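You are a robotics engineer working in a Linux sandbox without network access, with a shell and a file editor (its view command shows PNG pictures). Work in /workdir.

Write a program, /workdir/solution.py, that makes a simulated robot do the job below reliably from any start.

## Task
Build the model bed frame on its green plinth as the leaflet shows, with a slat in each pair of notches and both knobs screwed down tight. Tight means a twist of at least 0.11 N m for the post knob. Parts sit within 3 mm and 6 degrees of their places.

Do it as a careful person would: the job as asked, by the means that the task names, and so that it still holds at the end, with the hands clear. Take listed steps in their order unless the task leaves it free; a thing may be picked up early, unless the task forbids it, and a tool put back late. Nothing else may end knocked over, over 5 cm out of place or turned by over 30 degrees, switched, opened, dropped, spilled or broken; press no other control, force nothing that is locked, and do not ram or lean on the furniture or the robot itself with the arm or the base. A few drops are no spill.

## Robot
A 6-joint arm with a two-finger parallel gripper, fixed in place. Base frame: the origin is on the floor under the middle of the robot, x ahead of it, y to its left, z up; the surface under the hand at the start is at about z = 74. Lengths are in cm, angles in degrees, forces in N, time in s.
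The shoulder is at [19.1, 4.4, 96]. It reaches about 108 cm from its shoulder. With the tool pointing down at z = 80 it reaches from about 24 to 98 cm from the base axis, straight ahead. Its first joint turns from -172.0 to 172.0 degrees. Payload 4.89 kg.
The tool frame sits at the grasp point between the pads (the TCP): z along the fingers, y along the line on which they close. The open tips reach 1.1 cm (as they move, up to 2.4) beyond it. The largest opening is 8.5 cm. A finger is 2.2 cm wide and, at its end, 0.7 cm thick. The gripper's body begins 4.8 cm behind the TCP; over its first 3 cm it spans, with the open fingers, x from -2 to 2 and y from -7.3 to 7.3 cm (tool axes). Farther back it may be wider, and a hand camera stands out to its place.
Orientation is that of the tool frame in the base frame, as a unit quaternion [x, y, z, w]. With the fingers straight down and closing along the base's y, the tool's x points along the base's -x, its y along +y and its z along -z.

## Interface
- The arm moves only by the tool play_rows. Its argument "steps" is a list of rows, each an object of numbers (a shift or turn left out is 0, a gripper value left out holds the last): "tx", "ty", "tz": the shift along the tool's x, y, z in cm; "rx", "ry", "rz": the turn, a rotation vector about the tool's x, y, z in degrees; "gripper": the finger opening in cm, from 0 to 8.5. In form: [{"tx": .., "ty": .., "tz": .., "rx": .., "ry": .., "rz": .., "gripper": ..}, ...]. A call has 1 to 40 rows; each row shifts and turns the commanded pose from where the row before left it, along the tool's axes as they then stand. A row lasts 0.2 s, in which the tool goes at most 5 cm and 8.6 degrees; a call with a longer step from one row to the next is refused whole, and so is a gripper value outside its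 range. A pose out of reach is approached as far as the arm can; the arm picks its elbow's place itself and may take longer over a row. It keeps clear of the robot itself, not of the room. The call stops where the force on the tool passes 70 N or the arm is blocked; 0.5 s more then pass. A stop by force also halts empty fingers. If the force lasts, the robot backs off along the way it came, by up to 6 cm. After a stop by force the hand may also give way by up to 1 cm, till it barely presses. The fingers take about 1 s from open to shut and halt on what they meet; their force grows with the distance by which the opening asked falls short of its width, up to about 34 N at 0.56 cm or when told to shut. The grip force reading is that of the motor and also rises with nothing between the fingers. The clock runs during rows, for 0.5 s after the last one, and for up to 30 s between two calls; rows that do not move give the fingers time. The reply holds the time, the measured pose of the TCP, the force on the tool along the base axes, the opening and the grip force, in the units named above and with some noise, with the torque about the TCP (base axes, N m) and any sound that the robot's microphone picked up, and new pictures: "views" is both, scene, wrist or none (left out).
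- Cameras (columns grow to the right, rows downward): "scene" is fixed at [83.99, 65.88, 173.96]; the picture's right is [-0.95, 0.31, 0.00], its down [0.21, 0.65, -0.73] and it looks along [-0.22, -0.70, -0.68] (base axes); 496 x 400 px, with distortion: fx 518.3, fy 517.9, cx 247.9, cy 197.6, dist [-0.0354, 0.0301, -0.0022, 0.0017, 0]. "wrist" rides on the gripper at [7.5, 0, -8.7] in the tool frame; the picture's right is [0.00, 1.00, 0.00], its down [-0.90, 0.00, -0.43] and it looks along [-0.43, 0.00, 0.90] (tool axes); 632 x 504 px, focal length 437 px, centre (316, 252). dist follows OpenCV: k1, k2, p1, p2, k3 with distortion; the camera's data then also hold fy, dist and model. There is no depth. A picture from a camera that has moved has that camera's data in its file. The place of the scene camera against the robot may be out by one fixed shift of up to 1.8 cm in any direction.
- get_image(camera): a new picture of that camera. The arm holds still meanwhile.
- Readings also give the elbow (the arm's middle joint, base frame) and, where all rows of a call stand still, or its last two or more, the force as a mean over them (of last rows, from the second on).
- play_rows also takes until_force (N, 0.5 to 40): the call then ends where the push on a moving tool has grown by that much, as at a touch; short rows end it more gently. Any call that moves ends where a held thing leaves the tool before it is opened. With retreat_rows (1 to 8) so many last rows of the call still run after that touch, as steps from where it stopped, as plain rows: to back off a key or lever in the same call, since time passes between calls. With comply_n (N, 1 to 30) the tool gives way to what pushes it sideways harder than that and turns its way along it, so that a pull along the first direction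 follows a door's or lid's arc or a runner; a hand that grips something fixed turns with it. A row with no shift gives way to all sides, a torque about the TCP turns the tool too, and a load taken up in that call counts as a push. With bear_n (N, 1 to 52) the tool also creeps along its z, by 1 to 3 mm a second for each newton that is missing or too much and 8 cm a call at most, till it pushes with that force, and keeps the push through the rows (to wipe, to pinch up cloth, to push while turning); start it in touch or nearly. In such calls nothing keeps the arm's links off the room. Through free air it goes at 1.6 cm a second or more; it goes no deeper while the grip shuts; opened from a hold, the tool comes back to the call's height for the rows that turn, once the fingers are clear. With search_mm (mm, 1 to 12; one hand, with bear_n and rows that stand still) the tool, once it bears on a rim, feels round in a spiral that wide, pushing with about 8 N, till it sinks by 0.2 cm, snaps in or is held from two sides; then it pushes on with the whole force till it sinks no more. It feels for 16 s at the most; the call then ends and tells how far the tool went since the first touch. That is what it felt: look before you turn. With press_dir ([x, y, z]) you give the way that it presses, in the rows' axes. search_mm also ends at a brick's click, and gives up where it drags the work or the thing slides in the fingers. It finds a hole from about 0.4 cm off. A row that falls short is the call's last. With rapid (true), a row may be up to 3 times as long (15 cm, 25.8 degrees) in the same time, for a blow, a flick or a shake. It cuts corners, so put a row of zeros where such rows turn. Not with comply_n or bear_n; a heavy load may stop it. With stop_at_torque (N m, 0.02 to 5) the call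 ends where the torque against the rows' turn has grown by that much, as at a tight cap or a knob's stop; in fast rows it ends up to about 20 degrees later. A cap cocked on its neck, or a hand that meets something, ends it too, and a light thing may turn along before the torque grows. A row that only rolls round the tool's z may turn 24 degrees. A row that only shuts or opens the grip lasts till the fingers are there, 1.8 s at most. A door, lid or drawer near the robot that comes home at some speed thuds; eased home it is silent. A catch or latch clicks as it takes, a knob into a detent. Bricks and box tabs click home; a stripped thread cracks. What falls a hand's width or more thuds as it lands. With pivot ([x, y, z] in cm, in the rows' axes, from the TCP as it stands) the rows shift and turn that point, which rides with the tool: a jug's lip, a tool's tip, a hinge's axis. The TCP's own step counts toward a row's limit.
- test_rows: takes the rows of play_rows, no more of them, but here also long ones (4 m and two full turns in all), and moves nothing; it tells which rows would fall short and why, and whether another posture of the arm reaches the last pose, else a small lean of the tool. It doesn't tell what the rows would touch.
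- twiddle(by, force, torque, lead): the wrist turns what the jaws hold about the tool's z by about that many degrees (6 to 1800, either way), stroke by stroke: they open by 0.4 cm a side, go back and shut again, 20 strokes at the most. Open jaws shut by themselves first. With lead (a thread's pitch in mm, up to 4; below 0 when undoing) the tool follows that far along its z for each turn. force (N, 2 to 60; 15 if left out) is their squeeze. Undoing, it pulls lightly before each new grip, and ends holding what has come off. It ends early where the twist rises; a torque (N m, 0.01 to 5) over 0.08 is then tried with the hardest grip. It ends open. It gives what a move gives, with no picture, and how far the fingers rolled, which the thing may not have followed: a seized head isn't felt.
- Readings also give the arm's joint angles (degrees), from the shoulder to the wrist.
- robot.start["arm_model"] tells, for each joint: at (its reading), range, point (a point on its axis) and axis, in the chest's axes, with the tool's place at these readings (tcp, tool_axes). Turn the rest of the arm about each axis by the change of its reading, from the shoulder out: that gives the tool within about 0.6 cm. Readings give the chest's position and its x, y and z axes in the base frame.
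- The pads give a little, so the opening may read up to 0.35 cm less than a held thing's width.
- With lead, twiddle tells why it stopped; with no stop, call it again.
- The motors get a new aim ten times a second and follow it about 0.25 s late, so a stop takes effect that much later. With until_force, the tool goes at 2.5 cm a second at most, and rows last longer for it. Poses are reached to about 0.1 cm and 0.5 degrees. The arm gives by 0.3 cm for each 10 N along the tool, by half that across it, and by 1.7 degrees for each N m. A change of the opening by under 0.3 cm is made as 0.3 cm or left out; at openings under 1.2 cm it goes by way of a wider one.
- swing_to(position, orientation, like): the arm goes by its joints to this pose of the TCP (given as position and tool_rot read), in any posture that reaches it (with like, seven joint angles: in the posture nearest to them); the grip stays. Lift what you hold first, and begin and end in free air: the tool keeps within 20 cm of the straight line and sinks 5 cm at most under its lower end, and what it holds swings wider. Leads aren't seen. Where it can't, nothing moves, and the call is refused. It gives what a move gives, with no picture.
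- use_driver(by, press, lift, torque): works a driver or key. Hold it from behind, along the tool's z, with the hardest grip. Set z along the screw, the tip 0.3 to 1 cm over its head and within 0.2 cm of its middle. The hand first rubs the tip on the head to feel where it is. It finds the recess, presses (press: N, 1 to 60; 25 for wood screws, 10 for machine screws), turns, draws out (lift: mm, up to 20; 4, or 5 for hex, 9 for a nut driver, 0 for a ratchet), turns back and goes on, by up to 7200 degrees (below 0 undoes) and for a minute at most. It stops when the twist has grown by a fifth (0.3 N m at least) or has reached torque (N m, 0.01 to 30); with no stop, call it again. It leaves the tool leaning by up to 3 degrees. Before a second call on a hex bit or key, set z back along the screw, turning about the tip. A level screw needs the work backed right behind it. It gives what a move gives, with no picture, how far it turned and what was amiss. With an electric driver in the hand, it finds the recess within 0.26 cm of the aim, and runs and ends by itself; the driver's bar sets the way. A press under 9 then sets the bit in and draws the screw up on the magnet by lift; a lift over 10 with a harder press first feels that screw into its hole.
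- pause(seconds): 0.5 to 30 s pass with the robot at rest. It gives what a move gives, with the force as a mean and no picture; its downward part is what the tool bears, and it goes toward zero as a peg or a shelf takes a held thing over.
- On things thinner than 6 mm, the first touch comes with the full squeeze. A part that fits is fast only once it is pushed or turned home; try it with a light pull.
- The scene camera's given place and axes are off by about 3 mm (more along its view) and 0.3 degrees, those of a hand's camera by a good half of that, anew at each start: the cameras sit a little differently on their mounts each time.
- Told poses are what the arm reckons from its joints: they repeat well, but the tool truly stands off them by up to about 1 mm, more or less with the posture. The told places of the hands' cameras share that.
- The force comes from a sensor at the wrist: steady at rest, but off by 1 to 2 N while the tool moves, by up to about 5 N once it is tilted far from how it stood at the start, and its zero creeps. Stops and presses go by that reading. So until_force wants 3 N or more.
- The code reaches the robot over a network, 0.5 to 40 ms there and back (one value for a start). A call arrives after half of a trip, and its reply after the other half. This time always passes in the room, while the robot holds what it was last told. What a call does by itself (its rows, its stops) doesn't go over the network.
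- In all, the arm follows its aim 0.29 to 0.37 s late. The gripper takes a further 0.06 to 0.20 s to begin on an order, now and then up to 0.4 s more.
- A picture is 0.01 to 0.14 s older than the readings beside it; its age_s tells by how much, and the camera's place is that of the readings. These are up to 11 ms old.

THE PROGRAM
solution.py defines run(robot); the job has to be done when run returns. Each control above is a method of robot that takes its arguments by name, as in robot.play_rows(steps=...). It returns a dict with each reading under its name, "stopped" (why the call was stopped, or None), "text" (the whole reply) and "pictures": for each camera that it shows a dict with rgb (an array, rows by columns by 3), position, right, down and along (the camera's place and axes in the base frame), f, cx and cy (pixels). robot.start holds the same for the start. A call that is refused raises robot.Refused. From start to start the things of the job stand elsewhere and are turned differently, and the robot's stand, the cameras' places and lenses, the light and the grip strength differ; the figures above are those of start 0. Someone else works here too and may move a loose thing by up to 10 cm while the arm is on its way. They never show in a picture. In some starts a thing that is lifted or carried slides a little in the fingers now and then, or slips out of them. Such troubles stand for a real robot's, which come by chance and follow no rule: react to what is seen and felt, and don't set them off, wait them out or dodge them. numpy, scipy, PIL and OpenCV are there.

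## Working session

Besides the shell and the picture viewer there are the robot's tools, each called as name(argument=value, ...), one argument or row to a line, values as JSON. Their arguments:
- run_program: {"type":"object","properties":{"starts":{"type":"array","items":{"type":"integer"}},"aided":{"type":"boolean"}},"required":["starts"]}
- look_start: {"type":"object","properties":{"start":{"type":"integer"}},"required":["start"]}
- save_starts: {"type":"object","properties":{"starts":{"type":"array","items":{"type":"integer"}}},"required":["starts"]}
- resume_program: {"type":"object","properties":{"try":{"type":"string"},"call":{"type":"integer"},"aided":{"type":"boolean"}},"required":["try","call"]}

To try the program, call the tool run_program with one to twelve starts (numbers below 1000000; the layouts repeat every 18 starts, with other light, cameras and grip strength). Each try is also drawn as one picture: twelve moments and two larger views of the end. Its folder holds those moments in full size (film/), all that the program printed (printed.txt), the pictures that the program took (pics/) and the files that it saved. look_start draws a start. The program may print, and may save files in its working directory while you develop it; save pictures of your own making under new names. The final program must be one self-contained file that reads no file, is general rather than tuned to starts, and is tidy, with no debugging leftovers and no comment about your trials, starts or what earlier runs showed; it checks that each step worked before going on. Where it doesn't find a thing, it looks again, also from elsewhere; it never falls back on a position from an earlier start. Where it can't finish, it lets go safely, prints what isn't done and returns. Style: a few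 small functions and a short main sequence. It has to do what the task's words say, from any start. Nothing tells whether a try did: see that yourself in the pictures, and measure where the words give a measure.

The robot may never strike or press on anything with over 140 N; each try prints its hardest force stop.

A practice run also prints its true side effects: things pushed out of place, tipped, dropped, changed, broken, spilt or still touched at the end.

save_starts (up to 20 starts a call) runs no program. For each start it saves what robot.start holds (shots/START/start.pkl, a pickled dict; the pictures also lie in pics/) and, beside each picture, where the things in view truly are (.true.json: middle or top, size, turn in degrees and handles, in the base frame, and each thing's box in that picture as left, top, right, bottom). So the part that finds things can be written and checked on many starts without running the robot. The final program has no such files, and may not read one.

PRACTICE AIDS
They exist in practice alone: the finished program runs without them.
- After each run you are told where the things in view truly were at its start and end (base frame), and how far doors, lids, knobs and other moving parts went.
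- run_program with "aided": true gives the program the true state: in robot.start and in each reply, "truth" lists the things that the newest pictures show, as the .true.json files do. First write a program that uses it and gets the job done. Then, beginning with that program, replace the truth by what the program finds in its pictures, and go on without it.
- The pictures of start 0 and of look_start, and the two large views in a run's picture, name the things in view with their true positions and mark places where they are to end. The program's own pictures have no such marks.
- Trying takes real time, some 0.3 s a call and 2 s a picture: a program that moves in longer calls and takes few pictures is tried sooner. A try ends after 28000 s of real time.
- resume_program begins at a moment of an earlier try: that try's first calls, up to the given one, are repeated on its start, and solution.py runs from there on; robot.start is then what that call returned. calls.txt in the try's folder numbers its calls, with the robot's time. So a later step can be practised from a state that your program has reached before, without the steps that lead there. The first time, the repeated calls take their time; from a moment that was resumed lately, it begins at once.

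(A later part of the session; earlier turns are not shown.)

run_program(
  starts=[0,1,3],
  aided=true,
)

```text
start 0: the program ran to its end; ended at 391 s after 184 calls; force stops 0; side effects: none; picture: runs/013_start0/film.png
truly, at the start (base frame, cm): model plinth middle [60.9, -37.0, 74.9], turned -49.0 degrees; model headboard middle [91.2, -9.8, 80.8], turned -128.0 degrees; model footboard middle [39.0, -41.1, 77.6], turned -121.0 degrees; side rail middle [78.0, -22.6, 75.5], turned 137.0 degrees; side rail middle [82.9, -18.3, 75.5], turned 126.0 degrees; center beam middle [48.4, -22.1, 74.8], turned -139.0 degrees; bed slat middle [23.8, -42.6, 74.4], turned 92.0 degrees; bed slat middle [27.2, -66.6, 74.4], turned -138.0 degrees; bed slat middle [38.3, -23.6, 74.4], turned -45.0 degrees; bed slat middle [51.6, -56.6, 74.4], turned 63.0 degrees; bed slat middle [39.3, -69.2, 74.4], turned -138.0 degrees; bed slat middle [29.8, -53.1, 74.4], turned -30.0 degrees; post knob middle [71.5, 1.5, 75.4], turned 132.0 degrees; post knob middle [80.2, 0.0, 75.4], turned -129.0 degrees
truly, at the end (base frame, cm): model plinth middle [60.9, -37.0, 74.9], turned -49.0 degrees; model headboard middle [68.6, -46.0, 81.8], turned 131.0 degrees; model footboard middle [53.3, -28.1, 78.6], turned -49.0 degrees; side rail middle [66.7, -32.1, 79.5], turned 131.0 degrees; side rail middle [55.3, -42.0, 79.5], turned -49.0 degrees; center beam middle [61.0, -37.0, 78.4], turned 131.0 degrees; bed slat middle [64.3, -41.0, 79.6], turned 131.0 degrees; bed slat middle [59.9, -35.8, 79.6], turned 131.0 degrees; bed slat middle [66.5, -43.5, 79.6], turned 131.0 degrees; bed slat middle [57.7, -33.2, 79.6], turned -49.0 degrees; bed slat middle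 [55.4, -30.6, 79.6], turned 131.0 degrees; bed slat middle [62.1, -38.4, 79.6], turned -49.0 degrees; post knob middle [71.5, 1.5, 75.4], turned 132.0 degrees; post knob middle [80.2, 0.0, 75.4], turned -129.0 degrees; bed frame leaflet middle [78.8, -61.2, 87.3], turned -129.0 degrees
2] [0.01, 0.02, 0.03]
 327.7    move [ 60.7  -35.14  90.64] F [0.0, 0.1, -0.4] w 2.08 
 327.7    bed q0.73 [ 0.01 -0.01  0.02] [0.  0.  0.1]
 327.7    placed q0.99 [ 0.1  -0.08 -0.12] [-2.2 -0.1  0. ] truth [-0.08  0.06  0.03] yaw 0.3 tilt 0
 327.7    saved ov18
 327.7 slat cost 0.8
 336.2    move [ 50.81 -56.25  83.64] F [0.0, 0.3, -0.1] w 2.8 
 336.2    part q0.97 [-0.03  0.03 -0.02] [-0.  -0.   0.3] truth [ 0.03 -0.03 -0.03] yaw -0.3 tilt 0
 340.1    move [ 50.7  -56.2   76.63] F [0.1, 0.1, 0.4] w 2.8 
 341.5    grip 1.6 33.6 [-0.1, 0.1, 0.4] [ 0.01 -0.   -0.04] [ 0.4 -0.2  0.3]
 342.6    move [ 50.67 -56.16  78.67] F [0.2, 0.4, -0.3] w 1.6 
 349.9    move [ 57.77 -31.92  84.78] F [0.5, 0.1, -0.6] w 1.6 
 349.9    held q0.93 [ 0.08  0.01 -0.02] [ 0.  -0.2  0.1] truth [ 0.01 -0.01  0.05] yaw -0.1 tilt 1
 349.9    bed q0.64 [ 0.03 -0.01 -0.01] [-0.2 -0.  -0.1]
 349.9    saved ov19
 351.2    move [ 58.38 -32.65  84.16] F [0.2, 0.3, 0.2] w 1.6 
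 352.9    lined [-0.   -0.03  2.25] [ 0.2 -0.   0. ]
 356.1    move [ 58.41 -32.61  81.8 ] F [-0.5, 0.6, 4.4] w 1.6 
 356.1    down [ 0.01 -0.01 -0.11] [ 0.2 -0.1  0.1] [0.04, 0.04, 0.0]
 360.0    move [ 58.46 -32.63  90.64] F [0.1, 0.3, -0.3] w 2.08 
 360.0    bed q0.76 [-0.06  0.01  0.02] [-0.1  0.1  0.1]
 360.0    placed q0.99 [ 0.04  0.   -0.12] [ 1.9 -0.2 -0.1] truth [-0.08 -0.04  0.02] yaw 0.4 tilt 0
 360.0    saved ov20
 360.0 slat cost 0.8
 368.9    move [ 38.58 -68.46  83.61] F [0.0, 0.3, 0.3] w 2.8 
 368.9    part q0.90 [-0.02 -0.03  0.01] [ 0. -0. -0.] truth [ 0.02  0.03 -0.06] yaw 0.0 tilt 0
 372.8    move [ 38.6  -68.43  76.66] F [0.3, 0.5, 0.3] w 2.8 
 374.2    grip 1.6 34.1 [0.5, 0.1, 0.4] [ 0.03  0.03 -0.07] [ 0.4 -0.  -0.4]
 375.3    move [ 38.58 -68.43  78.68] F [0.3, 0.4, -0.4] w 1.6 
 382.8    move [ 55.92 -29.54  84.85] F [0.2, 0.3, -0.2] w 1.6 
 382.8    held q0.93 [-0.01 -0.01 -0.04] [ 0.  -0.  -0.1] truth [-0.02  0.06 -0.  ] yaw -0.3 tilt 0
 382.8    bed q0.61 [ 0.08 -0.01  0.05] [-0.  -0.2  0. ]
 382.8    saved ov21
 383.9    move [ 56.21 -30.    84.23] F [0.2, 0.3, 0.3] w 1.6 
 384.7    lined [0.  0.  2.2] [-0.   0.2  0.2]
 388.0    move [ 56.17 -29.97  81.88] F [0.0, 0.9, 2.9] w 1.6 
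 388.0    down [ 0.02 -0.04 -0.15] [0.1 0.1 0. ] [-0.12, 0.09, -0.03]
 390.8    move [ 56.15 -29.96  90.81] F [0.1, 0.3, -0.2] w 2.08 
 390.8    bed q0.78 [-0.02 -0.01 -0.01] [0.1 0.  0.1]
 390.8    placed q1.00 [ 0.28 -0.05 -0.18] [-0.1  0.1  0.3] truth [-0.25 -0.02  0.  ] yaw -0.1 tilt 0
 390.8    saved ov22

start 1: the program crashed; ended at 158 s after 67 calls; force stops 0; side effects: none; picture: runs/013_start1/film.png
truly, at the start (base frame, cm): model plinth middle [64.9, -32.2, 74.9], turned 142.0 degrees; model headboard middle [91.3, -20.5, 80.8], turned -142.0 degrees; model footboard middle [43.8, -45.4, 77.6], turned 138.0 degrees; side rail middle [74.6, -17.2, 75.5], turned 136.0 degrees; side rail middle [95.5, -5.4, 75.5], turned 146.0 degrees; center beam middle [46.0, -20.5, 74.8], turned -147.0 degrees; bed slat middle [35.3, -40.0, 74.4], turned 126.0 degrees; bed slat middle [27.9, -47.1, 74.4], turned 45.0 degrees; bed slat middle [28.4, -57.0, 74.4], turned -140.0 degrees; bed slat middle [43.0, -67.4, 74.4], turned 46.0 degrees; bed slat middle [51.6, -55.5, 74.4], turned 47.0 degrees; bed slat middle [19.6, -61.5, 74.4], turned -158.0 degrees; post knob middle [64.8, 2.9, 75.4], turned -154.0 degrees; post knob middle [62.3, -3.0, 75.4], turned -154.0 degrees
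truly, at the end (base frame, cm): model plinth middle [64.9, -32.2, 74.9], turned 142.0 degrees; model headboard middle [74.3, -39.5, 81.8], turned 142.0 degrees; model footboard middle [55.6, -25.1, 78.6], turned -38.0 degrees; side rail middle [69.5, -26.3, 79.5], turned 142.0 degrees; side rail middle [91.8, -8.8, 75.5], turned 130.0 degrees; center beam middle [46.0, -20.5, 74.8], turned -147.0 degrees; bed slat middle [35.3, -40.0, 74.4], turned 126.0 degrees; bed slat middle [27.9, -47.1, 74.4], turned 45.0 degrees; bed slat middle [51.6, -55.5, 74.4], turned 47.0 degrees; post knob middle [64.8, 2.9, 75.4], turned -154.0 degrees; post knob middle [62.3, -3.0, 75.4], turned -154.0 degrees; bed frame leaflet middle [87.8, -53.6, 87.3], turned -135.0 degrees
.1] w 2.93 
 118.8    part q0.97 [-0.05  0.02  0.02] [ 0.   0.  -0.4] truth [ 0.05 -0.02 -0.02] yaw 0.4 tilt 0
 122.7    move [ 74.63 -17.23  76.75] F [0.2, 0.1, -0.2] w 2.93 
 124.2    grip 1.67 32.8 [0.3, 0.1, -0.5] [0.01 0.02 0.07] [0.1 0.2 0.1]
 125.3    move [ 74.61 -17.22  78.73] F [0.7, -0.4, -0.7] w 1.67 
 128.6    move [ 68.95 -25.94  86.02] F [0.1, -0.4, -0.5] w 1.67 
 128.6    held q0.92 [ 0.01 -0.01 -0.13] [-0.3  0.5 -0.2] truth [-0.02 -0.06 -0.06] yaw -0.3 tilt 0
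 128.6    bed q0.98 [ 0.    0.02 -0.  ] [ 0.  -0.  -0.1]
 128.6    saved ov05
 129.7    move [ 69.55 -26.36  85.61] F [-0.3, -0.6, -0.5] w 1.67 
 129.7    lined [ 0.01 -0.01  4.61] [-0.1  0.   0.1]
 135.4    move [ 69.51 -26.33  80.94] F [-0.3, -0.9, 2.5] w 1.67 
 135.4    down [ 0.05 -0.   -0.06] [-0.   0.2  0.2] [0.1, -0.09, -0.06]
 138.4    move [ 69.49 -26.31  89.83] F [-0.3, -0.5, 0.3] w 2.2 
 138.4    bed q0.83 [-0.01 -0.02 -0.1 ] [ 0.1 -0.   0. ]
 138.4    placed q0.96 [0.08 0.05 0.03] [ 1.1 -0.1  0. ] truth [-0.01 -0.06 -0.07] yaw -0.3 tilt 0
 138.4    saved ov06
 138.4 rail cost 0.4
 148.2    move [95.51 -5.54 83.82] F [0.5, -0.4, -0.2] w 2.93 
 148.2    part q0.89 [-0.02  0.08  0.02] [ 0.   0.  -0.2] truth [ 0.02 -0.08 -0.02] yaw 0.2 tilt 0
 152.2    move [95.48 -5.48 76.82] F [1.0, -0.3, 0.3] w 2.93 
 153.7    grip 1.67 32.4 [0.8, -0.6, 0.2] [ 0.02 -0.01 -0.02] [ 0.1  0.2 -0. ]
 154.8    move [95.5  -5.44 78.83] F [0.9, -0.5, -0.5] w 1.67 
 157.7    move [ 89.36 -10.99  92.07] F [0.5, -0.7, 0.5] w 0.0 stopped in row 11: the held thing left the tool; the commanded pose is now the measured one
Traceback (most recent call last):
  File "solution.py", line 694, in run
    take(bench,part,way); insert(bench,part,way,place); release(bench,part,place)
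                          ~~~~~~^^^^^^^^^^^^^^^^^^^^^^
  File "solution.py", line 599, in insert
    bench.travel(aside @ way.goal @ inv(part.pose) @ arm.tool, part)
    ~~~~~~~~~~~~^^^^^^^^^^^^^^^^^^^^^^^^^^^^^^^^^^^^^^^^^^^^^^^^^^^^
  File "solution.py", line 536, in travel
    return self.move([up, up, across, across, goal], part)
           ~~~~~~~~~^^^^^^^^^^^^^^^^^^^^^^^^^^^^^^^^^^^^^^
  File "solution.py", line 547, in move
    raise Trouble(f"the {part.name} slipped out")
<run_path>.Trouble: the rail slipped out

start 3: the program ran to its end; ended at 388 s after 179 calls; force stops 0; side effects: none; picture: runs/013_start3/film.png
truly, at the start (base frame, cm): model plinth middle [66.1, -34.0, 74.9], turned -136.0 degrees; model headboard middle [93.6, -4.2, 80.8], turned 10.0 degrees; model footboard middle [51.8, -47.2, 77.6], turned 45.0 degrees; side rail middle [77.4, -16.8, 75.5], turned 141.0 degrees; side rail middle [79.5, -10.0, 75.5], turned -41.0 degrees; center beam middle [52.1, -21.7, 74.8], turned -133.0 degrees; bed slat middle [41.9, -46.3, 74.4], turned 38.0 degrees; bed slat middle [55.8, -24.1, 74.4], turned 142.0 degrees; bed slat middle [31.6, -48.9, 74.4], turned -124.0 degrees; bed slat middle [60.1, -61.5, 74.4], turned 145.0 degrees; bed slat middle [50.3, -75.7, 74.4], turned 72.0 degrees; bed slat middle [44.8, -64.9, 74.4], turned 120.0 degrees; post knob middle [89.8, -20.4, 75.4], turned -130.0 degrees; post knob middle [80.0, 3.6, 75.4], turned -89.0 degrees
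truly, at the end (base frame, cm): model plinth middle [66.1, -34.0, 74.9], turned -136.0 degrees; model headboard middle [57.7, -42.2, 81.8], turned 44.0 degrees; model footboard middle [74.7, -25.8, 78.6], turned -136.0 degrees; side rail middle [71.3, -39.4, 79.5], turned 44.0 degrees; side rail middle [61.0, -28.5, 79.5], turned -136.0 degrees; center beam middle [66.2, -34.0, 78.4], turned 44.0 degrees; bed slat middle [64.9, -35.1, 79.6], turned 43.0 degrees; bed slat middle [62.5, -37.5, 79.6], turned -136.0 degrees; bed slat middle [60.0, -39.8, 79.6], turned -137.0 degrees; bed slat middle [69.8, -30.4, 79.6], turned -137.0 degrees; bed slat middle [72.3, -28.1, 79.6], turned 43.0 degrees; bed slat middle [67.4, -32.8, 79.6], turned -136.0 degrees; post knob middle [89.8, -20.4, 75.4], turned -130.0 degrees; post knob middle [80.0, 3.6, 75.4], turned -89.0 degrees; bed frame leaflet middle [88.6, -57.8, 87.3], turned -130.0 degrees
1 0.   0.02] [-0.2 -0.3  0.2] truth [-0.08  0.07 -0.15] yaw 0.2 tilt 0
 329.8    saved ov18
 329.8 slat cost 0.8
 336.5    move [ 60.61 -60.76  83.61] F [-0.5, 0.1, 0.1] w 2.76 
 336.5    part q0.94 [ 0.   -0.01 -0.02] [0.  0.  0.1] truth [-0.    0.01 -0.03] yaw -0.1 tilt 0
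 340.5    move [ 60.64 -60.63  76.55] F [-0.5, -0.2, 0.1] w 2.76 
 342.0    grip 1.6 42.2 [-0.5, 0.0, 0.4] [ 0.03 -0.04  0.03] [0.1 0.1 0.1]
 343.1    move [ 60.62 -60.64  78.5 ] F [-0.9, 0.2, -1.1] w 1.6 
 348.7    move [ 69.73 -28.88  84.59] F [-0.6, -0.1, 0.0] w 1.6 
 348.7    held q0.88 [-0.09  0.06  0.12] [-0.2  0.1 -0. ] truth [ 0.17 -0.06 -0.09] yaw -0.5 tilt 0
 348.7    bed q0.67 [-0.03  0.02 -0.03] [ 0.2  0.1 -0.2]
 348.7    saved ov19
 350.1    move [ 69.11 -29.63  83.89] F [-0.3, -0.2, -0.6] w 1.6 
 350.1    lined [-0.02 -0.02  2.17] [0.2 0.1 0.1]
 353.4    move [ 69.15 -29.64  81.73] F [-0.9, 0.1, 5.1] w 1.6 
 353.4    down [ 0.02 -0.    0.02] [ 0.1 -0.   0.1] [0.0, -0.04, 0.01]
 357.5    move [ 69.14 -29.62  90.42] F [-0.4, 0.2, -0.4] w 2.08 
 357.5    bed q0.76 [0.02 0.01 0.01] [-0.   0.1  0.1]
 357.5    placed q1.00 [-0.04  0.    0.05] [-0.4 -0.   0.1] truth [-0.12  0.08 -0.16] yaw -0.5 tilt 0
 357.5    saved ov20
 357.5 slat cost 0.8
 365.1    move [ 49.4  -75.42  83.63] F [-0.4, -0.2, 0.2] w 2.76 
 365.1    part q0.92 [ 0.   -0.1  -0.01] [ 0.  -0.   0.4] truth [-0.    0.1  -0.04] yaw -0.4 tilt 0
 369.1    move [ 49.4 -75.3  76.6] F [-0.5, 0.1, -0.1] w 2.76 
 372.4    grip 1.6 41.9 [-0.3, 0.3, 0.3] [-0.01  0.    0.  ] [-0.2  0.1 -0.2]
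 373.5    move [ 49.4  -75.32  78.57] F [-0.5, -0.1, -0.4] w 1.6 
 380.2    move [ 72.08 -26.48  84.71] F [-0.1, 0.1, -0.1] w 1.6 
 380.2    held q0.87 [ 0.02 -0.06  0.11] [ 0.1  0.3 -0.1] truth [-0.13  0.1  -0.08] yaw 0.4 tilt 0
 380.2    bed q0.69 [-0.03 -0.04 -0.06] [-0.2  0.1 -0.1]
 380.2    saved ov21
 381.7    move [ 71.58 -27.3   83.87] F [-0.4, 0.3, -0.1] w 1.6 
 381.7    lined [-0.01  0.03  2.2 ] [-0.1  0.1 -0.1]
 385.0    move [ 71.51 -27.31  81.76] F [-0.8, 0.0, 1.1] w 1.6 stopped in row 13: the force on the tool changed by as much as was asked; the commanded pose now lies on the row's line, as far along as the tool got
 385.0    down [0.04 0.09 0.08] [-0.1 -0.  -0.1] [0.01, -0.13, 0.03]
 388.0    move [ 71.52 -27.3   90.75] F [-0.3, 0.2, -0.6] w 2.08 
 388.0    bed q0.81 [-0.07  0.07  0.06] [ 0.   0.1 -0. ]
 388.0    placed q0.98 [-0.01 -0.02  0.04] [-2.3  0.1  0. ] truth [-0.19  0.08 -0.12] yaw -0.4 tilt 0
 388.0    saved ov22
```

```bash
cd /workdir; for d in runs/013_*; do echo $d; grep -v "move\|saved" $d/printed.txt | cut -c1-150; done
```

```text
runs/013_start0
  22.9 13 1 calib 0.998533724340176 [-0.05 -0.06 -0.02] [ 0. -0. -0.]
  22.9 headboard cost 0.0
  44.5    part q0.92 [-0.11 -0.01 -0.05] [-0.   0.  -0.1] truth [0.11 0.01 0.05] yaw 0.1 tilt 0
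  51.6    grip 0.76 33.9 [0.4, 0.0, 0.4] [-0.05  0.03 -0.01] [-0.1 -0.1 -0. ]
  57.9    held q0.82 [ 0.07  0.04 -0.21] [ 0.  -0.2 -0.2] truth [ 0.08 -0.05  0.2 ] yaw 0.4 tilt 0
  57.9    bed q0.99 [ 0.04 -0.06  0.05] [-0.1 -0.  -0.1]
  60.6    lined [0.07 0.05 1.26] [0.3 0.1 0.1]
  62.7    down [0.11 0.01 0.53] [ 0.2 -0.1  0.1] [0.11, -0.04, 0.0]
  65.7    WIGGLE [0.14 0.   0.53] [ 0.1 -0.1  0.2] [0.8, 0.2, 4.0] None
  68.7    WIGGLE [-0.03 -0.02 -0.2 ] [-0.   0.3  0.1] [-1.8, -2.0, -0.2] None
  71.6    bed q1.00 [-0.03  0.04 -0.02] [-0.   0.   0.1]
  71.6    placed q0.90 [-0.05 -0.01 -0.11] [-0.1 -0.1  0. ] truth [0.1  0.07 0.08] yaw 0.3 tilt 0
  71.6 footboard cost 0.0
  80.2    part q0.89 [-0.07  0.02 -0.08] [0.  0.  0.4] truth [ 0.07 -0.03  0.08] yaw -0.4 tilt 0
  87.1    grip 0.8 34.0 [0.5, -0.5, 0.4] [ 0.06  0.03 -0.01] [-0.1 -0.1 -0. ]
  92.0    held q0.78 [ 0.03  0.04 -0.16] [ 0.3 -0.2 -0.1] truth [0.07 0.02 0.25] yaw 0.6 tilt 0
  92.0    bed q0.93 [-0.03  0.12  0.03] [ 0.  -0.  -0.2]
  93.0    lined [-0.    0.02  1.21] [-0.1 -0.2 -0. ]
  95.2    down [-0.03 -0.02 -0.21] [-0.1 -0.2 -0. ] [0.0, 0.08, 0.01]
  98.3    bed q1.00 [ 0.02 -0.05 -0.02] [ 0.1 -0.   0.2]
  98.3    placed q0.82 [-0.09  0.01 -0.16] [ 0.1  0.4 -0.1] truth [ 0.07 -0.02  0.12] yaw 0.5 tilt 0
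  98.3 rail cost 0.0
 106.2    part q0.98 [0.03 0.05 0.02] [-0.  -0.  -0.5] truth [-0.03 -0.05 -0.02] yaw 0.5 tilt 0
 112.0    grip 1.68 33.8 [-0.1, -0.3, 0.0] [-0.01  0.03 -0.01] [-0.1 -0.1  0.1]
 116.1    held q0.91 [ 0.02 -0.01  0.04] [-0.8  0.2 -0.1] truth [-0.01 -0.05 -0.05] yaw 0.3 tilt 1
 116.1    bed q0.94 [ 0.02 -0.   -0.01] [ 0. -0.  0.]
 118.1    lined [-0.01 -0.02  4.62] [-0.1  0.2  0.2]
 123.9    down [-0.04 -0.    0.19] [-0.1  0.3  0.2] [0.06, 0.05, -0.01]
 126.8    bed q0.88 [-0.06 -0.04 -0.03] [ 0.1 -0.   0.1]
 126.8    placed q0.98 [0.01 0.05 0.03] [0.4 0.  0.2] truth [-0.    0.01 -0.02] yaw 0.3 tilt 0
 126.8 rail cost 0.2
 136.0    part q0.87 [-0.04  0.01 -0.01] [-0.  -0.   0.5] truth [ 0.04 -0.01  0.01] yaw -0.5 tilt 0
 142.8    grip 1.68 33.4 [0.0, -0.2, 0.5] [-0.09 -0.01  0.05] [0.1 0.1 0.2]
 152.5    held q0.87 [-0.05 -0.01  0.06] [-0.1  0.3  0. ] truth [ 0.    0.03 -0.05] yaw 0.4 tilt 0
 152.5    bed q0.93 [ 0.01 -0.02  0.09] [-0.  0. -0.]
 155.3    lined [-0.03  0.01  4.58] [-0.   0.6  0.1]
 161.0    down [-0.02 -0.02 -0.03] [-0.   0.3  0.1] [0.11, 0.18, -0.07]
 163.8    bed q0.94 [ 0.01 -0.01 -0.01] [-0.  -0.1  0.1]
 163.8    placed q0.92 [ 0.    0.03 -0.06] [ 0.2  0.1 -0. ] truth [ 0.02 -0.05 -0.02] yaw 0.4 tilt 0
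 163.8 beam cost 4.9
 171.6    part q0.74 [-0.09  0.04 -0.03] [-0.  -0.   0.3] truth [ 0.09 -0.04  0.03] yaw -0.3 tilt 0
 176.7    grip 1.2 34.2 [0.2, -0.2, 1.1] [ 0.02  0.01 -0.06] [ 0.1  0.1 -0.4]
 184.2    held q0.97 [-0.01  0.    0.14] [0.  0.6 0.1] truth [ 0.05 -0.09 -0.05] yaw -0.4 tilt 0
 184.2    bed q0.75 [ 0.01  0.02 -0.  ] [ 0.   0.1 -0. ]
 187.0    lined [-0.13 -0.1   4.6 ] [-0.2  0.7 -0. ]
 192.6    down [-0.06 -0.06 -0.03] [-0.1  0.5  0.1] [0.18, 0.24, 0.04]
 195.5    bed q0.86 [-0.01 -0.03 -0.02] [ 0.1 -0.  -0. ]
 195.5    placed q0.98 [-0.02 -0.08 -0.16] [-1.8 -0.7  0. ] truth [0.01 0.01 0.11] yaw 0.4 tilt 0
 195.5 slat cost 10.4
 206.9    part q0.92 [-0.02  0.06 -0.02] [ 0.   0.  -0.6] truth [ 0.02 -0.05 -0.03] yaw 0.6 tilt 0
 212.7    grip 1.6 34.2 [0.5, 0.0, 0.2] [-0.05 -0.01  0.  ] [ 0.1  0.1 -0. ]
 223.9    held q1.00 [-0.02  0.01 -0.01] [ 0.1  0.5 -0.1] truth [-0.02 -0.14  0.  ] yaw -0.5 tilt 18
 223.9    bed q0.71 [ 0.    0.02 -0.05] [-0.3 -0.2  0.1]
 226.0    lined [-0.    0.63  2.14] [ 0.   0.2 -0.2]
 229.2    down [ 0.   -0.08 -0.18] [ 0.   0.2 -0.2] [0.04, -0.01, 0.02]
 232.7    bed q0.79 [ 0.05 -0.05  0.05] [ 0.  -0.  -0.1]
 232.7    placed q0.92 [-0.02 -0.04  0.15] [ 5.1 -0.4 -0.4] truth [ 0.07  0.03 -0.23] yaw -0.1 tilt 0
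 232.7 slat cost 0.8
 244.7    part q0.96 [ 0.03  0.02 -0.03] [-0.  -0.  -0.1] truth [-0.03 -0.02 -0.02] yaw 0.1 tilt 0
 251.7    grip 1.6 33.7 [0.1, 0.2, 0.1] [0.06 0.02 0.06] [ 0.1 -0.1  0.1]
 256.6    held q0.99 [-0.07 -0.01 -0.03] [0.  0.1 0.1] truth [-0.04 -0.    0.01] yaw 0.5 tilt 0
 256.6    bed q0.74 [-0.06  0.   -0.02] [0.1 0.  0.1]
 257.9    lined [-0.03 -0.02  2.2 ] [ 0.1  0.1 -0.1]
 261.2    down [-0.04 -0.05  0.32] [ 0.1  0.1 -0.1] [-0.03, 0.1, 0.01]
 264.2    WIGGLE [-0.01  0.07 -0.09] [ 0.2 -0.   0.4] [-0.8, -0.5, 4.3] None
 268.1    bed q0.69 [-0.05  0.   -0.07] [-0.2 -0.   0.1]
 268.1    placed q1.00 [ 0.08  0.05 -0.06] [ 2.4 -0.2  0.2] truth [-0.12 -0.08  0.07] yaw 0.2 tilt 0
 268.1 slat cost 0.8
 274.8    part q0.95 [-0.07 -0.02 -0.01] [ 0.  -0.   0.5] truth [ 0.07  0.02 -0.04] yaw -0.5 tilt 0
 280.6    grip 1.6 33.5 [0.1, 0.7, 0.2] [-0.02  0.04  0.01] [ 0.1 -0.2 -0. ]
 286.5    held q0.96 [ 0.04  0.02 -0.03] [ 0.1 -0.3 -0.1] truth [-0.01  0.02  0.08] yaw 0.5 tilt 1
 286.5    bed q0.67 [-0.01 -0.02  0.05] [-0.1  0.1 -0.1]
 289.4    lined [0.04 0.04 2.16] [ 0.1  0.1 -0.1]
 292.6    down [ 0.02  0.   -0.08] [ 0.1 -0.  -0.1] [0.07, -0.01, 0.03]
 295.9    bed q0.68 [-0.03 -0.04 -0.01] [-0.1 -0.2  0.1]
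 295.9    placed q0.98 [ 0.09  0.01 -0.1 ] [ 2.4 -0.1 -0.1] truth [-0.05 -0.03  0.05] yaw 0.5 tilt 0
 295.9 slat cost 0.8
 305.4    part q0.94 [-0.   -0.06 -0.01] [-0.  -0.   0.3] truth [ 0.    0.06 -0.04] yaw -0.3 tilt 0
 310.3    grip 1.6 33.8 [0.2, 0.3, 0.5] [ 0.03 -0.02 -0.02] [-0.  -0.1  0.2]
 319.2    held q0.98 [-0.01 -0.01 -0.07] [ 0.   0.2 -0.2] truth [-0.05 -0.03  0.03] yaw 0.3 tilt 0
 319.2    bed q0.64 [-0.01  0.01  0.02] [-0.1  0.2 -0.1]
 321.2    lined [-0.02 -0.    2.21] [-0.1 -0.1  0.2]
 324.4    down [ 0.01 -0.07 -0.09] [-0.   0.   0.2] [0.01, 0.02, 0.03]
 327.7    bed q0.73 [ 0.01 -0.01  0.02] [0.  0.  0.1]
 327.7    placed q0.99 [ 0.1  -0.08 -0.12] [-2.2 -0.1  0. ] truth [-0.08  0.06  0.03] yaw 0.3 tilt 0
 327.7 slat cost 0.8
 336.2    part q0.97 [-0.03  0.03 -0.02] [-0.  -0.   0.3] truth [ 0.03 -0.03 -0.03] yaw -0.3 tilt 0
 341.5    grip 1.6 33.6 [-0.1, 0.1, 0.4] [ 0.01 -0.   -0.04] [ 0.4 -0.2  0.3]
 349.9    held q0.93 [ 0.08  0.01 -0.02] [ 0.  -0.2  0.1] truth [ 0.01 -0.01  0.05] yaw -0.1 tilt 1
 349.9    bed q0.64 [ 0.03 -0.01 -0.01] [-0.2 -0.  -0.1]
 352.9    lined [-0.   -0.03  2.25] [ 0.2 -0.   0. ]
 356.1    down [ 0.01 -0.01 -0.11] [ 0.2 -0.1  0.1] [0.04, 0.04, 0.0]
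 360.0    bed q0.76 [-0.06  0.01  0.02] [-0.1  0.1  0.1]
 360.0    placed q0.99 [ 0.04  0.   -0.12] [ 1.9 -0.2 -0.1] truth [-0.08 -0.04  0.02] yaw 0.4 tilt 0
 360.0 slat cost 0.8
 368.9    part q0.90 [-0.02 -0.03  0.01] [ 0. -0. -0.] truth [ 0.02  0.03 -0.06] yaw 0.0 tilt 0
 374.2    grip 1.6 34.1 [0.5, 0.1, 0.4] [ 0.03  0.03 -0.07] [ 0.4 -0.  -0.4]
 382.8    held q0.93 [-0.01 -0.01 -0.04] [ 0.  -0.  -0.1] truth [-0.02  0.06 -0.  ] yaw -0.3 tilt 0
 382.8    bed q0.61 [ 0.08 -0.01  0.05] [-0.  -0.2  0. ]
 384.7    lined [0.  0.  2.2] [-0.   0.2  0.2]
 388.0    down [ 0.02 -0.04 -0.15] [0.1 0.1 0. ] [-0.12, 0.09, -0.03]
 390.8    bed q0.78 [-0.02 -0.01 -0.01] [0.1 0.  0.1]
 390.8    placed q1.00 [ 0.28 -0.05 -0.18] [-0.1  0.1  0.3] truth [-0.25 -0.02  0.  ] yaw -0.1 tilt 0
runs/013_start1
  23.1 13 1 calib 0.997080291970803 [ 0.11 -0.03  0.02] [0. 0. 0.]
  23.1 headboard cost 0.0
  47.6    part q0.89 [-0.18  0.02 -0.02] [ 0.   0.  -0.3] truth [ 0.18 -0.02  0.02] yaw 0.3 tilt 0
  52.9    grip 0.77 33.0 [-0.2, -0.9, 0.2] [-0.02  0.04 -0.03] [0.1 0.1 0. ]
  58.4    held q0.76 [ 0.01  0.01 -0.2 ] [ 0.1 -0.  -0.1] truth [0.04 0.04 0.24] yaw 0.5 tilt 0
  58.4    bed q0.96 [ 0.05 -0.06  0.04] [ 0.  -0.  -0.1]
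  61.3    lined [ 0.01 -0.1   1.18] [-0.3  0.  -0.2]
  63.5    down [-0.04 -0.02  0.37] [-0.2  0.1 -0.1] [0.1, -0.03, 0.0]
  66.6    WIGGLE [-0.06 -0.08 -0.24] [-0.2 -0.1  0. ] [-0.8, -0.3, 3.9] None
  70.0    bed q0.99 [0.01 0.03 0.02] [-0.1 -0.   0. ]
  70.0    placed q0.86 [-0.07 -0.04 -0.1 ] [-0.1 -0.1 -0. ] truth [0.14 0.04 0.04] yaw -0.2 tilt 0
  70.0 footboard cost 0.0
  82.2    part q0.86 [ 0.03  0.03 -0.03] [-0.  0. -0.] truth [-0.03 -0.03  0.03] yaw 0.0 tilt 0
  89.1    grip 0.79 32.8 [-0.1, -0.4, -0.4] [ 0.02 -0.    0.01] [ 0.2 -0.1 -0.2]
 100.5    held q0.81 [-0.03  0.05 -0.16] [0.1 0.5 0.2] truth [-0.01 -0.09  0.21] yaw 0.3 tilt 1
 100.5    bed q1.00 [-0.04 -0.   -0.01] [0.  0.  0.2]
 103.7    lined [-0.04 -0.    1.26] [-0.3  0.5 -0. ]
 105.7    down [0.02 0.01 0.44] [-0.2  0.4  0.1] [0.08, 0.01, 0.02]
 108.8    WIGGLE [ 0.03  0.06 -0.21] [-0.1  0.4  0.1] [-2.5, -2.5, 4.6] None
 112.4    bed q1.00 [0.01 0.03 0.08] [-0.   0.  -0.1]
 112.4    placed q0.82 [ 0.08  0.01 -0.21] [ 0.  -0.5 -0. ] truth [-0.13 -0.05  0.08] yaw -0.3 tilt 0
 112.4 rail cost 0.0
 118.8    part q0.97 [-0.05  0.02  0.02] [ 0.   0.  -0.4] truth [ 0.05 -0.02 -0.02] yaw 0.4 tilt 0
 124.2    grip 1.67 32.8 [0.3, 0.1, -0.5] [0.01 0.02 0.07] [0.1 0.2 0.1]
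 128.6    held q0.92 [ 0.01 -0.01 -0.13] [-0.3  0.5 -0.2] truth [-0.02 -0.06 -0.06] yaw -0.3 tilt 0
 128.6    bed q0.98 [ 0.    0.02 -0.  ] [ 0.  -0.  -0.1]
 129.7    lined [ 0.01 -0.01  4.61] [-0.1  0.   0.1]
 135.4    down [ 0.05 -0.   -0.06] [-0.   0.2  0.2] [0.1, -0.09, -0.06]
 138.4    bed q0.83 [-0.01 -0.02 -0.1 ] [ 0.1 -0.   0. ]
 138.4    placed q0.96 [0.08 0.05 0.03] [ 1.1 -0.1  0. ] truth [-0.01 -0.06 -0.07] yaw -0.3 tilt 0
 138.4 rail cost 0.4
 148.2    part q0.89 [-0.02  0.08  0.02] [ 0.   0.  -0.2] truth [ 0.02 -0.08 -0.02] yaw 0.2 tilt 0
 153.7    grip 1.67 32.4 [0.8, -0.6, 0.2] [ 0.02 -0.01 -0.02] [ 0.1  0.2 -0. ]
Traceback (most recent call last):
  File "solution.py", line 694, in run
    take(bench,part,way); insert(bench,part,way,place); release(bench,part,place)
                          ~~~~~~^^^^^^^^^^^^^^^^^^^^^^
  File "solution.py", line 599, in insert
    bench.travel(aside @ way.goal @ inv(part.pose) @ arm.tool, part)
    ~~~~~~~~~~~~^^^^^^^^^^^^^^^^^^^^^^^^^^^^^^^^^^^^^^^^^^^^^^^^^^^^
  File "solution.py", line 536, in travel
    raise Trouble(f"the {part.name} slipped out")
<run_path>.Trouble: the rail slipped out
runs/013_start3
  23.8 13 1 calib 1.0 [ 0.09 -0.1   0.24] [0. 0. 0.]
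  23.8 headboard cost 0.0
  46.3    part q0.89 [-0.04  0.01 -0.03] [ 0.   0.  -0.4] truth [ 0.04 -0.01  0.03] yaw 0.4 tilt 0
  51.8    grip 0.76 42.0 [-0.7, 0.2, 0.1] [-0.03  0.03 -0.08] [-0.5  0.1 -0.1]
  58.9    held q0.72 [ 0.02  0.   -0.4 ] [-0.2  0.1 -0.2] truth [ 0.03 -0.06  0.49] yaw 0.4 tilt 0
  58.9    bed q0.90 [0.05 0.02 0.04] [-0.  -0.   0.1]
  60.0    lined [0.   0.03 1.11] [-0.  0. -0.]
  62.1    down [ 0.04 -0.03 -0.17] [-0.1 -0.  -0.2] [-0.01, -0.01, -0.04]
  65.1    bed q0.93 [-0.01  0.   -0.01] [ 0.  0. -0.]
  65.1    placed q0.85 [ 0.08 -0.02 -0.12] [-0.  -0.2  0.1] truth [-0.05 -0.11  0.08] yaw -0.2 tilt 0
  65.1 footboard cost 0.9
  69.2    part q0.90 [-0.01  0.08 -0.01] [-0.  -0.   0.3] truth [ 0.01 -0.08  0.01] yaw -0.3 tilt 0
  74.6    grip 0.79 41.7 [-0.5, -0.5, 0.5] [-0.05 -0.02  0.04] [-0.  -0.1  0.1]
  85.4    held q0.74 [-0.03  0.08 -0.29] [-0.   0.4  0.2] truth [-0.08 -0.03  0.34] yaw -0.1 tilt 0
  85.4    bed q0.99 [-0.2  -0.11  0.02] [ 0.  -0.   0.1]
  87.4    lined [-0.03  0.04  1.15] [ 0.2 -0.  -0.1]
  89.6    down [-0.02 -0.02  0.29] [ 0.2 -0.  -0.1] [0.04, -0.08, 0.0]
  92.7    WIGGLE [-0.01 -0.02 -0.37] [ 0.2  0.2 -0.1] [-2.1, 0.6, 3.9] None
  96.8    bed q0.99 [0.09 0.02 0.02] [ 0.  -0.  -0.1]
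  96.8    placed q0.78 [ 0.07 -0.01 -0.13] [-0.2 -0.7 -0.2] truth [-0.21  0.01  0.05] yaw 0.0 tilt 0
  96.8 rail cost 1.3
 106.8    part q0.94 [ 0.16 -0.06  0.03] [-0.   0.   0.2] truth [-0.16  0.06 -0.03] yaw -0.2 tilt 0
 113.8    grip 1.68 42.0 [0.0, -0.3, 0.1] [ 0.06 -0.04 -0.02] [0.1 0.1 0. ]
 121.2    held q0.78 [ 0.03 -0.01 -0.62] [ 0.5 -0.1  0.1] truth [-0.05 -0.09  0.53] yaw -0.4 tilt 0
 121.2    bed q0.94 [-0.04  0.01 -0.01] [ 0.   0.  -0.1]
 123.2    lined [-0.   -0.02  4.62] [-0.2  0.  -0.1]
 128.9    down [-0.05 -0.04 -0.15] [-0.1 -0.  -0. ] [-0.04, -0.02, 0.05]
 132.2    bed q0.89 [ 0.07  0.02 -0.04] [ 0. -0. -0.]
 132.2    placed q0.99 [-0.12 -0.03 -0.15] [-1.1  0.5  0. ] truth [0.01 0.02 0.13] yaw -0.2 tilt 1
 132.2 rail cost 0.0
 138.9    part q0.89 [-0.14  0.05  0.02] [ 0.  -0.  -0.1] truth [ 0.14 -0.05 -0.02] yaw 0.1 tilt 0
 145.9    grip 1.68 41.5 [-0.5, -0.1, 1.8] [-0.02  0.   -0.02] [-0.1 -0.3 -0.1]
 152.8    held q0.87 [-0.03  0.04  0.05] [-0.7  0.3  0. ] truth [ 0.05  0.   -0.05] yaw -0.6 tilt 0
 152.8    bed q0.94 [ 0.15 -0.04  0.01] [ 0.  -0.   0.1]
 154.9    lined [-0.01 -0.02  4.52] [ 0.2  0.  -0.2]
 160.6    down [-0.02  0.    0.03] [ 0.2 -0.1 -0.2] [0.08, -0.04, 0.01]
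 163.6    bed q0.94 [-0.09  0.02 -0.03] [-0.  -0.1 -0.1]
 163.6    placed q0.90 [-0.03  0.08 -0.15] [ 0.  -0.4 -0.1] truth [0.03 0.   0.13] yaw -0.1 tilt 1
 163.6 beam cost 0.0
 174.1    part q0.63 [ 0.12 -0.18 -0.03] [-0.  -0.  -0.6] truth [-0.13  0.18  0.03] yaw 0.6 tilt 0
 181.2    grip 1.2 42.2 [-0.3, -0.2, 0.3] [-0.03  0.04 -0.04] [-0.  -0.3 -0.1]
 192.7    held q0.88 [-0.09 -0.05 -0.2 ] [ 0.2  0.6 -0.3] truth [-0.08  0.04  0.18] yaw 0.3 tilt 0
 192.7    bed q0.66 [-0.02 -0.04  0.04] [-0.1  0.   0.1]
 195.8    lined [-0.04  0.02  4.55] [-0.2 -0.1 -0.3]
 201.5    down [-0.01 -0.01 -0.13] [-0.1  0.  -0.3] [-0.06, -0.01, -0.01]
 205.2    bed q0.77 [-0.03  0.03 -0.04] [-0.  -0.1 -0.1]
 205.2    placed q0.89 [-0.06 -0.03 -0.16] [ 0.4  0.6 -0.1] truth [-0.04  0.01  0.15] yaw -0.0 tilt 0
 205.2 slat cost 10.4
 220.0    part q0.96 [-0.05  0.15 -0.03] [-0.   0.   0.6] truth [ 0.05 -0.15 -0.02] yaw -0.6 tilt 0
 227.3    grip 1.6 41.8 [-0.2, 0.3, 0.3] [0.04 0.01 0.02] [0.1 0.2 0.2]
 234.5    held q0.98 [0.01 0.06 0.08] [-0.2 -0.9 -0.1] truth [ 0.14  0.03 -0.  ] yaw -0.0 tilt 18
 234.5    bed q0.71 [ 0.08  0.13 -0.03] [-0.   0.   0.2]
 235.9    lined [-0.01 -0.71  2.11] [-0.1  0.3 -0.2]
 239.3    down [-0.05  0.01 -0.15] [-0.3  0.1 -0.2] [-0.07, -0.11, 0.0]
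 242.3    bed q0.74 [ 0.01 -0.04 -0.01] [ 0.1 -0.  -0.1]
 242.3    placed q0.87 [-0.04  0.01 -0.04] [ 0.8  0.3 -0.2] truth [-0.01  0.06  0.04] yaw -0.5 tilt 0
 242.3 slat cost 3.6
 249.4    part q0.92 [-0.12 -0.05 -0.03] [-0.   0.  -0.4] truth [ 0.12  0.05 -0.02] yaw 0.4 tilt 0
 254.8    grip 1.6 41.5 [-0.2, -0.2, 0.6] [-0.05  0.01 -0.04] [ 0.1 -0.2  0.3]
 262.0    held q0.87 [-0.03  0.07  0.07] [-0.1  0.   0.1] truth [ 0.17 -0.06 -0.07] yaw 0.3 tilt 0
 262.0    bed q0.68 [-0.05 -0.    0.01] [-0.2  0.1 -0.2]
 265.2    lined [-0.    0.04  2.18] [-0.1 -0.1  0.2]
 268.5    down [0.01 0.04 0.  ] [-0.  -0.2  0.3] [-0.07, -0.09, 0.0]
 272.0    bed q0.75 [ 0.    0.02 -0.  ] [-0.  0. -0.]
 272.0    placed q0.99 [-0.12 -0.    0.06] [ 2.5 -0.5  0.1] truth [-0.08  0.03 -0.1 ] yaw 0.4 tilt 0
 272.0 slat cost 0.8
 277.4    part q0.97 [ 0.08 -0.05 -0.03] [ 0.  -0.   0.1] truth [-0.08  0.05 -0.02] yaw -0.1 tilt 0
 282.9    grip 1.6 42.1 [-0.6, -0.1, 0.1] [-0.04 -0.    0.  ] [ 0.1  0.1 -0.1]
 288.2    held q0.90 [ 0.05 -0.06  0.11] [ 0.1  0.3 -0.1] truth [-0.12  0.07 -0.09] yaw -0.2 tilt 0
 288.2    bed q0.74 [0.   0.01 0.09] [ 0.  0. -0.]
 291.5    lined [ 0.02 -0.05  2.25] [-0. -0. -0.]
 294.8    down [-0.01 -0.08 -0.03] [0.1 0.  0.1] [-0.03, -0.03, 0.01]
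 298.2    bed q0.74 [ 0.03 -0.03 -0.02] [-0.  -0.1  0.1]
 298.2    placed q0.98 [-0.02 -0.09  0.02] [-2.2 -0.1  0.1] truth [-0.11  0.16 -0.12] yaw 0.4 tilt 0
 298.2 slat cost 0.8
 305.7    part q0.89 [ 0.03 -0.05 -0.02] [-0.  -0.   0.2] truth [-0.03  0.05 -0.03] yaw -0.2 tilt 0
 312.1    grip 1.6 41.9 [-0.4, -0.1, 0.2] [0.01 0.04 0.05] [ 0.2  0.1 -0.2]
 319.7    held q0.92 [-0.1   0.06  0.09] [-0.2  0.  -0.1] truth [ 0.17 -0.05 -0.01] yaw -0.2 tilt 0
 319.7    bed q0.75 [-0.01  0.05 -0.01] [ 0.2 -0.1 -0.1]
 323.1    lined [-0.04 -0.01  2.17] [-0.1  0.1  0.2]
 326.6    down [ 0.02  0.02 -0.02] [-0.1  0.1  0.2] [-0.05, -0.06, 0.0]
 329.8    bed q0.75 [ 0.02 -0.04  0.03] [-0.   0.1  0.1]
 329.8    placed q0.99 [0.01 0.   0.02] [-0.2 -0.3  0.2] truth [-0.08  0.07 -0.15] yaw 0.2 tilt 0
 329.8 slat cost 0.8
 336.5    part q0.94 [ 0.   -0.01 -0.02] [0.  0.  0.1] truth [-0.    0.01 -0.03] yaw -0.1 tilt 0
 342.0    grip 1.6 42.2 [-0.5, 0.0, 0.4] [ 0.03 -0.04  0.03] [0.1 0.1 0.1]
 348.7    held q0.88 [-0.09  0.06  0.12] [-0.2  0.1 -0. ] truth [ 0.17 -0.06 -0.09] yaw -0.5 tilt 0
 348.7    bed q0.67 [-0.03  0.02 -0.03] [ 0.2  0.1 -0.2]
 350.1    lined [-0.02 -0.02  2.17] [0.2 0.1 0.1]
 353.4    down [ 0.02 -0.    0.02] [ 0.1 -0.   0.1] [0.0, -0.04, 0.01]
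 357.5    bed q0.76 [0.02 0.01 0.01] [-0.   0.1  0.1]
 357.5    placed q1.00 [-0.04  0.    0.05] [-0.4 -0.   0.1] truth [-0.12  0.08 -0.16] yaw -0.5 tilt 0
 357.5 slat cost 0.8
 365.1    part q0.92 [ 0.   -0.1  -0.01] [ 0.  -0.   0.4] truth [-0.    0.1  -0.04] yaw -0.4 tilt 0
 372.4    grip 1.6 41.9 [-0.3, 0.3, 0.3] [-0.01  0.    0.  ] [-0.2  0.1 -0.2]
 380.2    held q0.87 [ 0.02 -0.06  0.11] [ 0.1  0.3 -0.1] truth [-0.13  0.1  -0.08] yaw 0.4 tilt 0
 380.2    bed q0.69 [-0.03 -0.04 -0.06] [-0.2  0.1 -0.1]
 381.7    lined [-0.01  0.03  2.2 ] [-0.1  0.1 -0.1]
 385.0    down [0.04 0.09 0.08] [-0.1 -0.  -0.1] [0.01, -0.13, 0.03]
 388.0    bed q0.81 [-0.07  0.07  0.06] [ 0.   0.1 -0. ]
 388.0    placed q0.98 [-0.01 -0.02  0.04] [-2.3  0.1  0. ] truth [-0.19  0.08 -0.12] yaw -0.4 tilt 0
```

View /workdir/runs/013_start0/film.png

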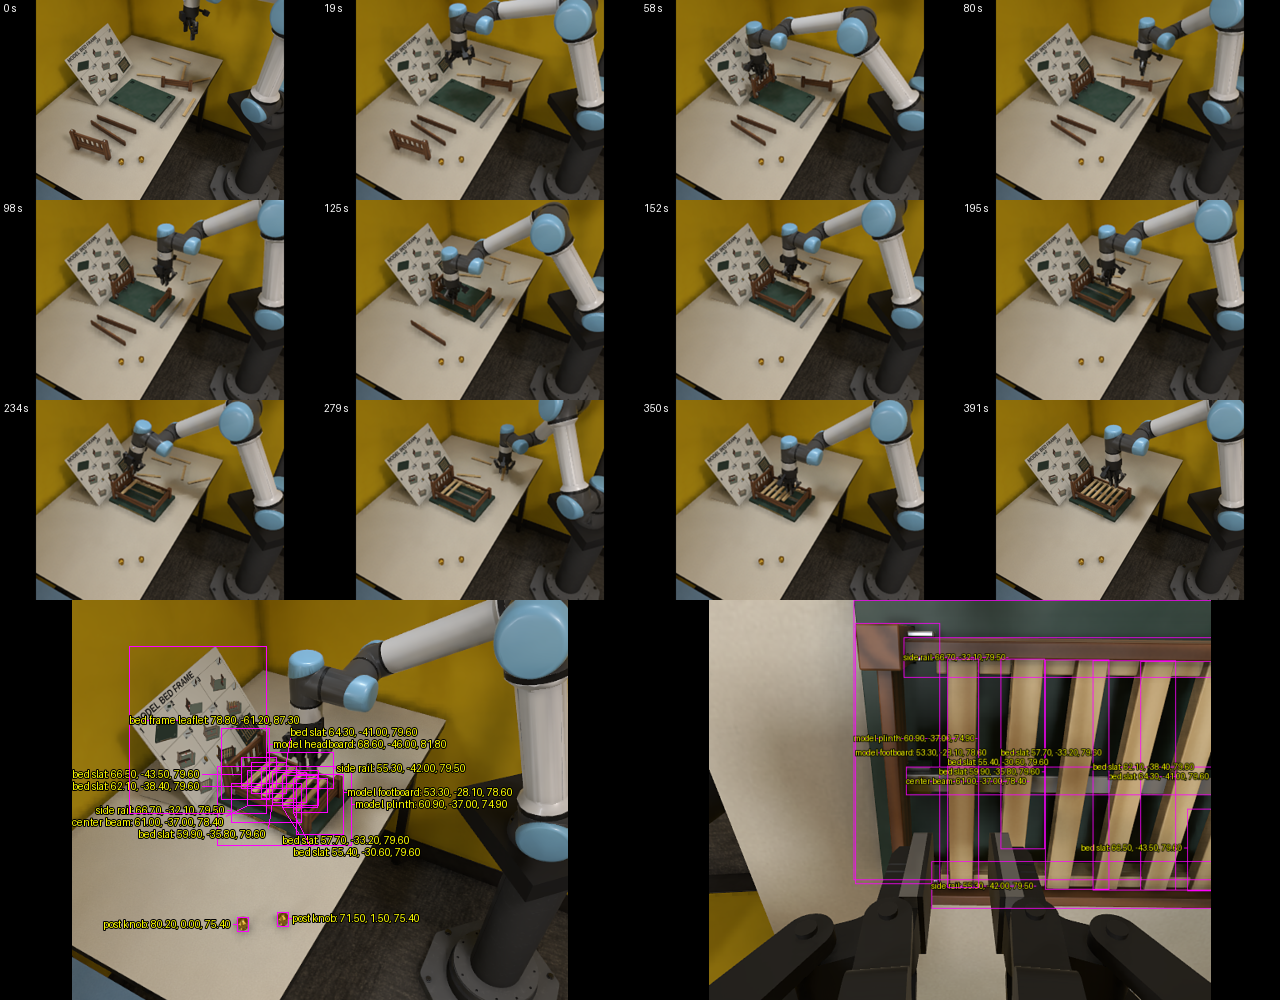

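```bash
cd /workdir; tail -5 runs/013_start1/calls.txt | cut -c1-300; tail -3 runs/013_start0/calls.txt | cut -c1-200; ls runs/013_start1/film; python - <<'E'
import cv2,glob
f=sorted(glob.glob('runs/013_start1/film/*'))
print([ (x.split('/')[-1],cv2.imread(x).shape) for x in f if x.endswith('png')][-4:])
E
```

```text
63 148.2 s get_image
64 152.2 s play_rows
65 153.7 s play_rows
66 154.8 s play_rows
67 157.7 s play_rows
182 389.0 s play_rows
183 390.8 s play_rows
184 390.8 s get_image
00_0s.png
01_11s.png
02_42s.png
03_48s.png
04_58s.png
05_70s.png
06_86s.png
07_106s.png
08_119s.png
09_125s.png
10_148s.png
11_158s.png
[('08_119s.png', (400, 640, 3)), ('09_125s.png', (400, 640, 3)), ('10_148s.png', (400, 640, 3)), ('11_158s.png', (400, 640, 3))]
```

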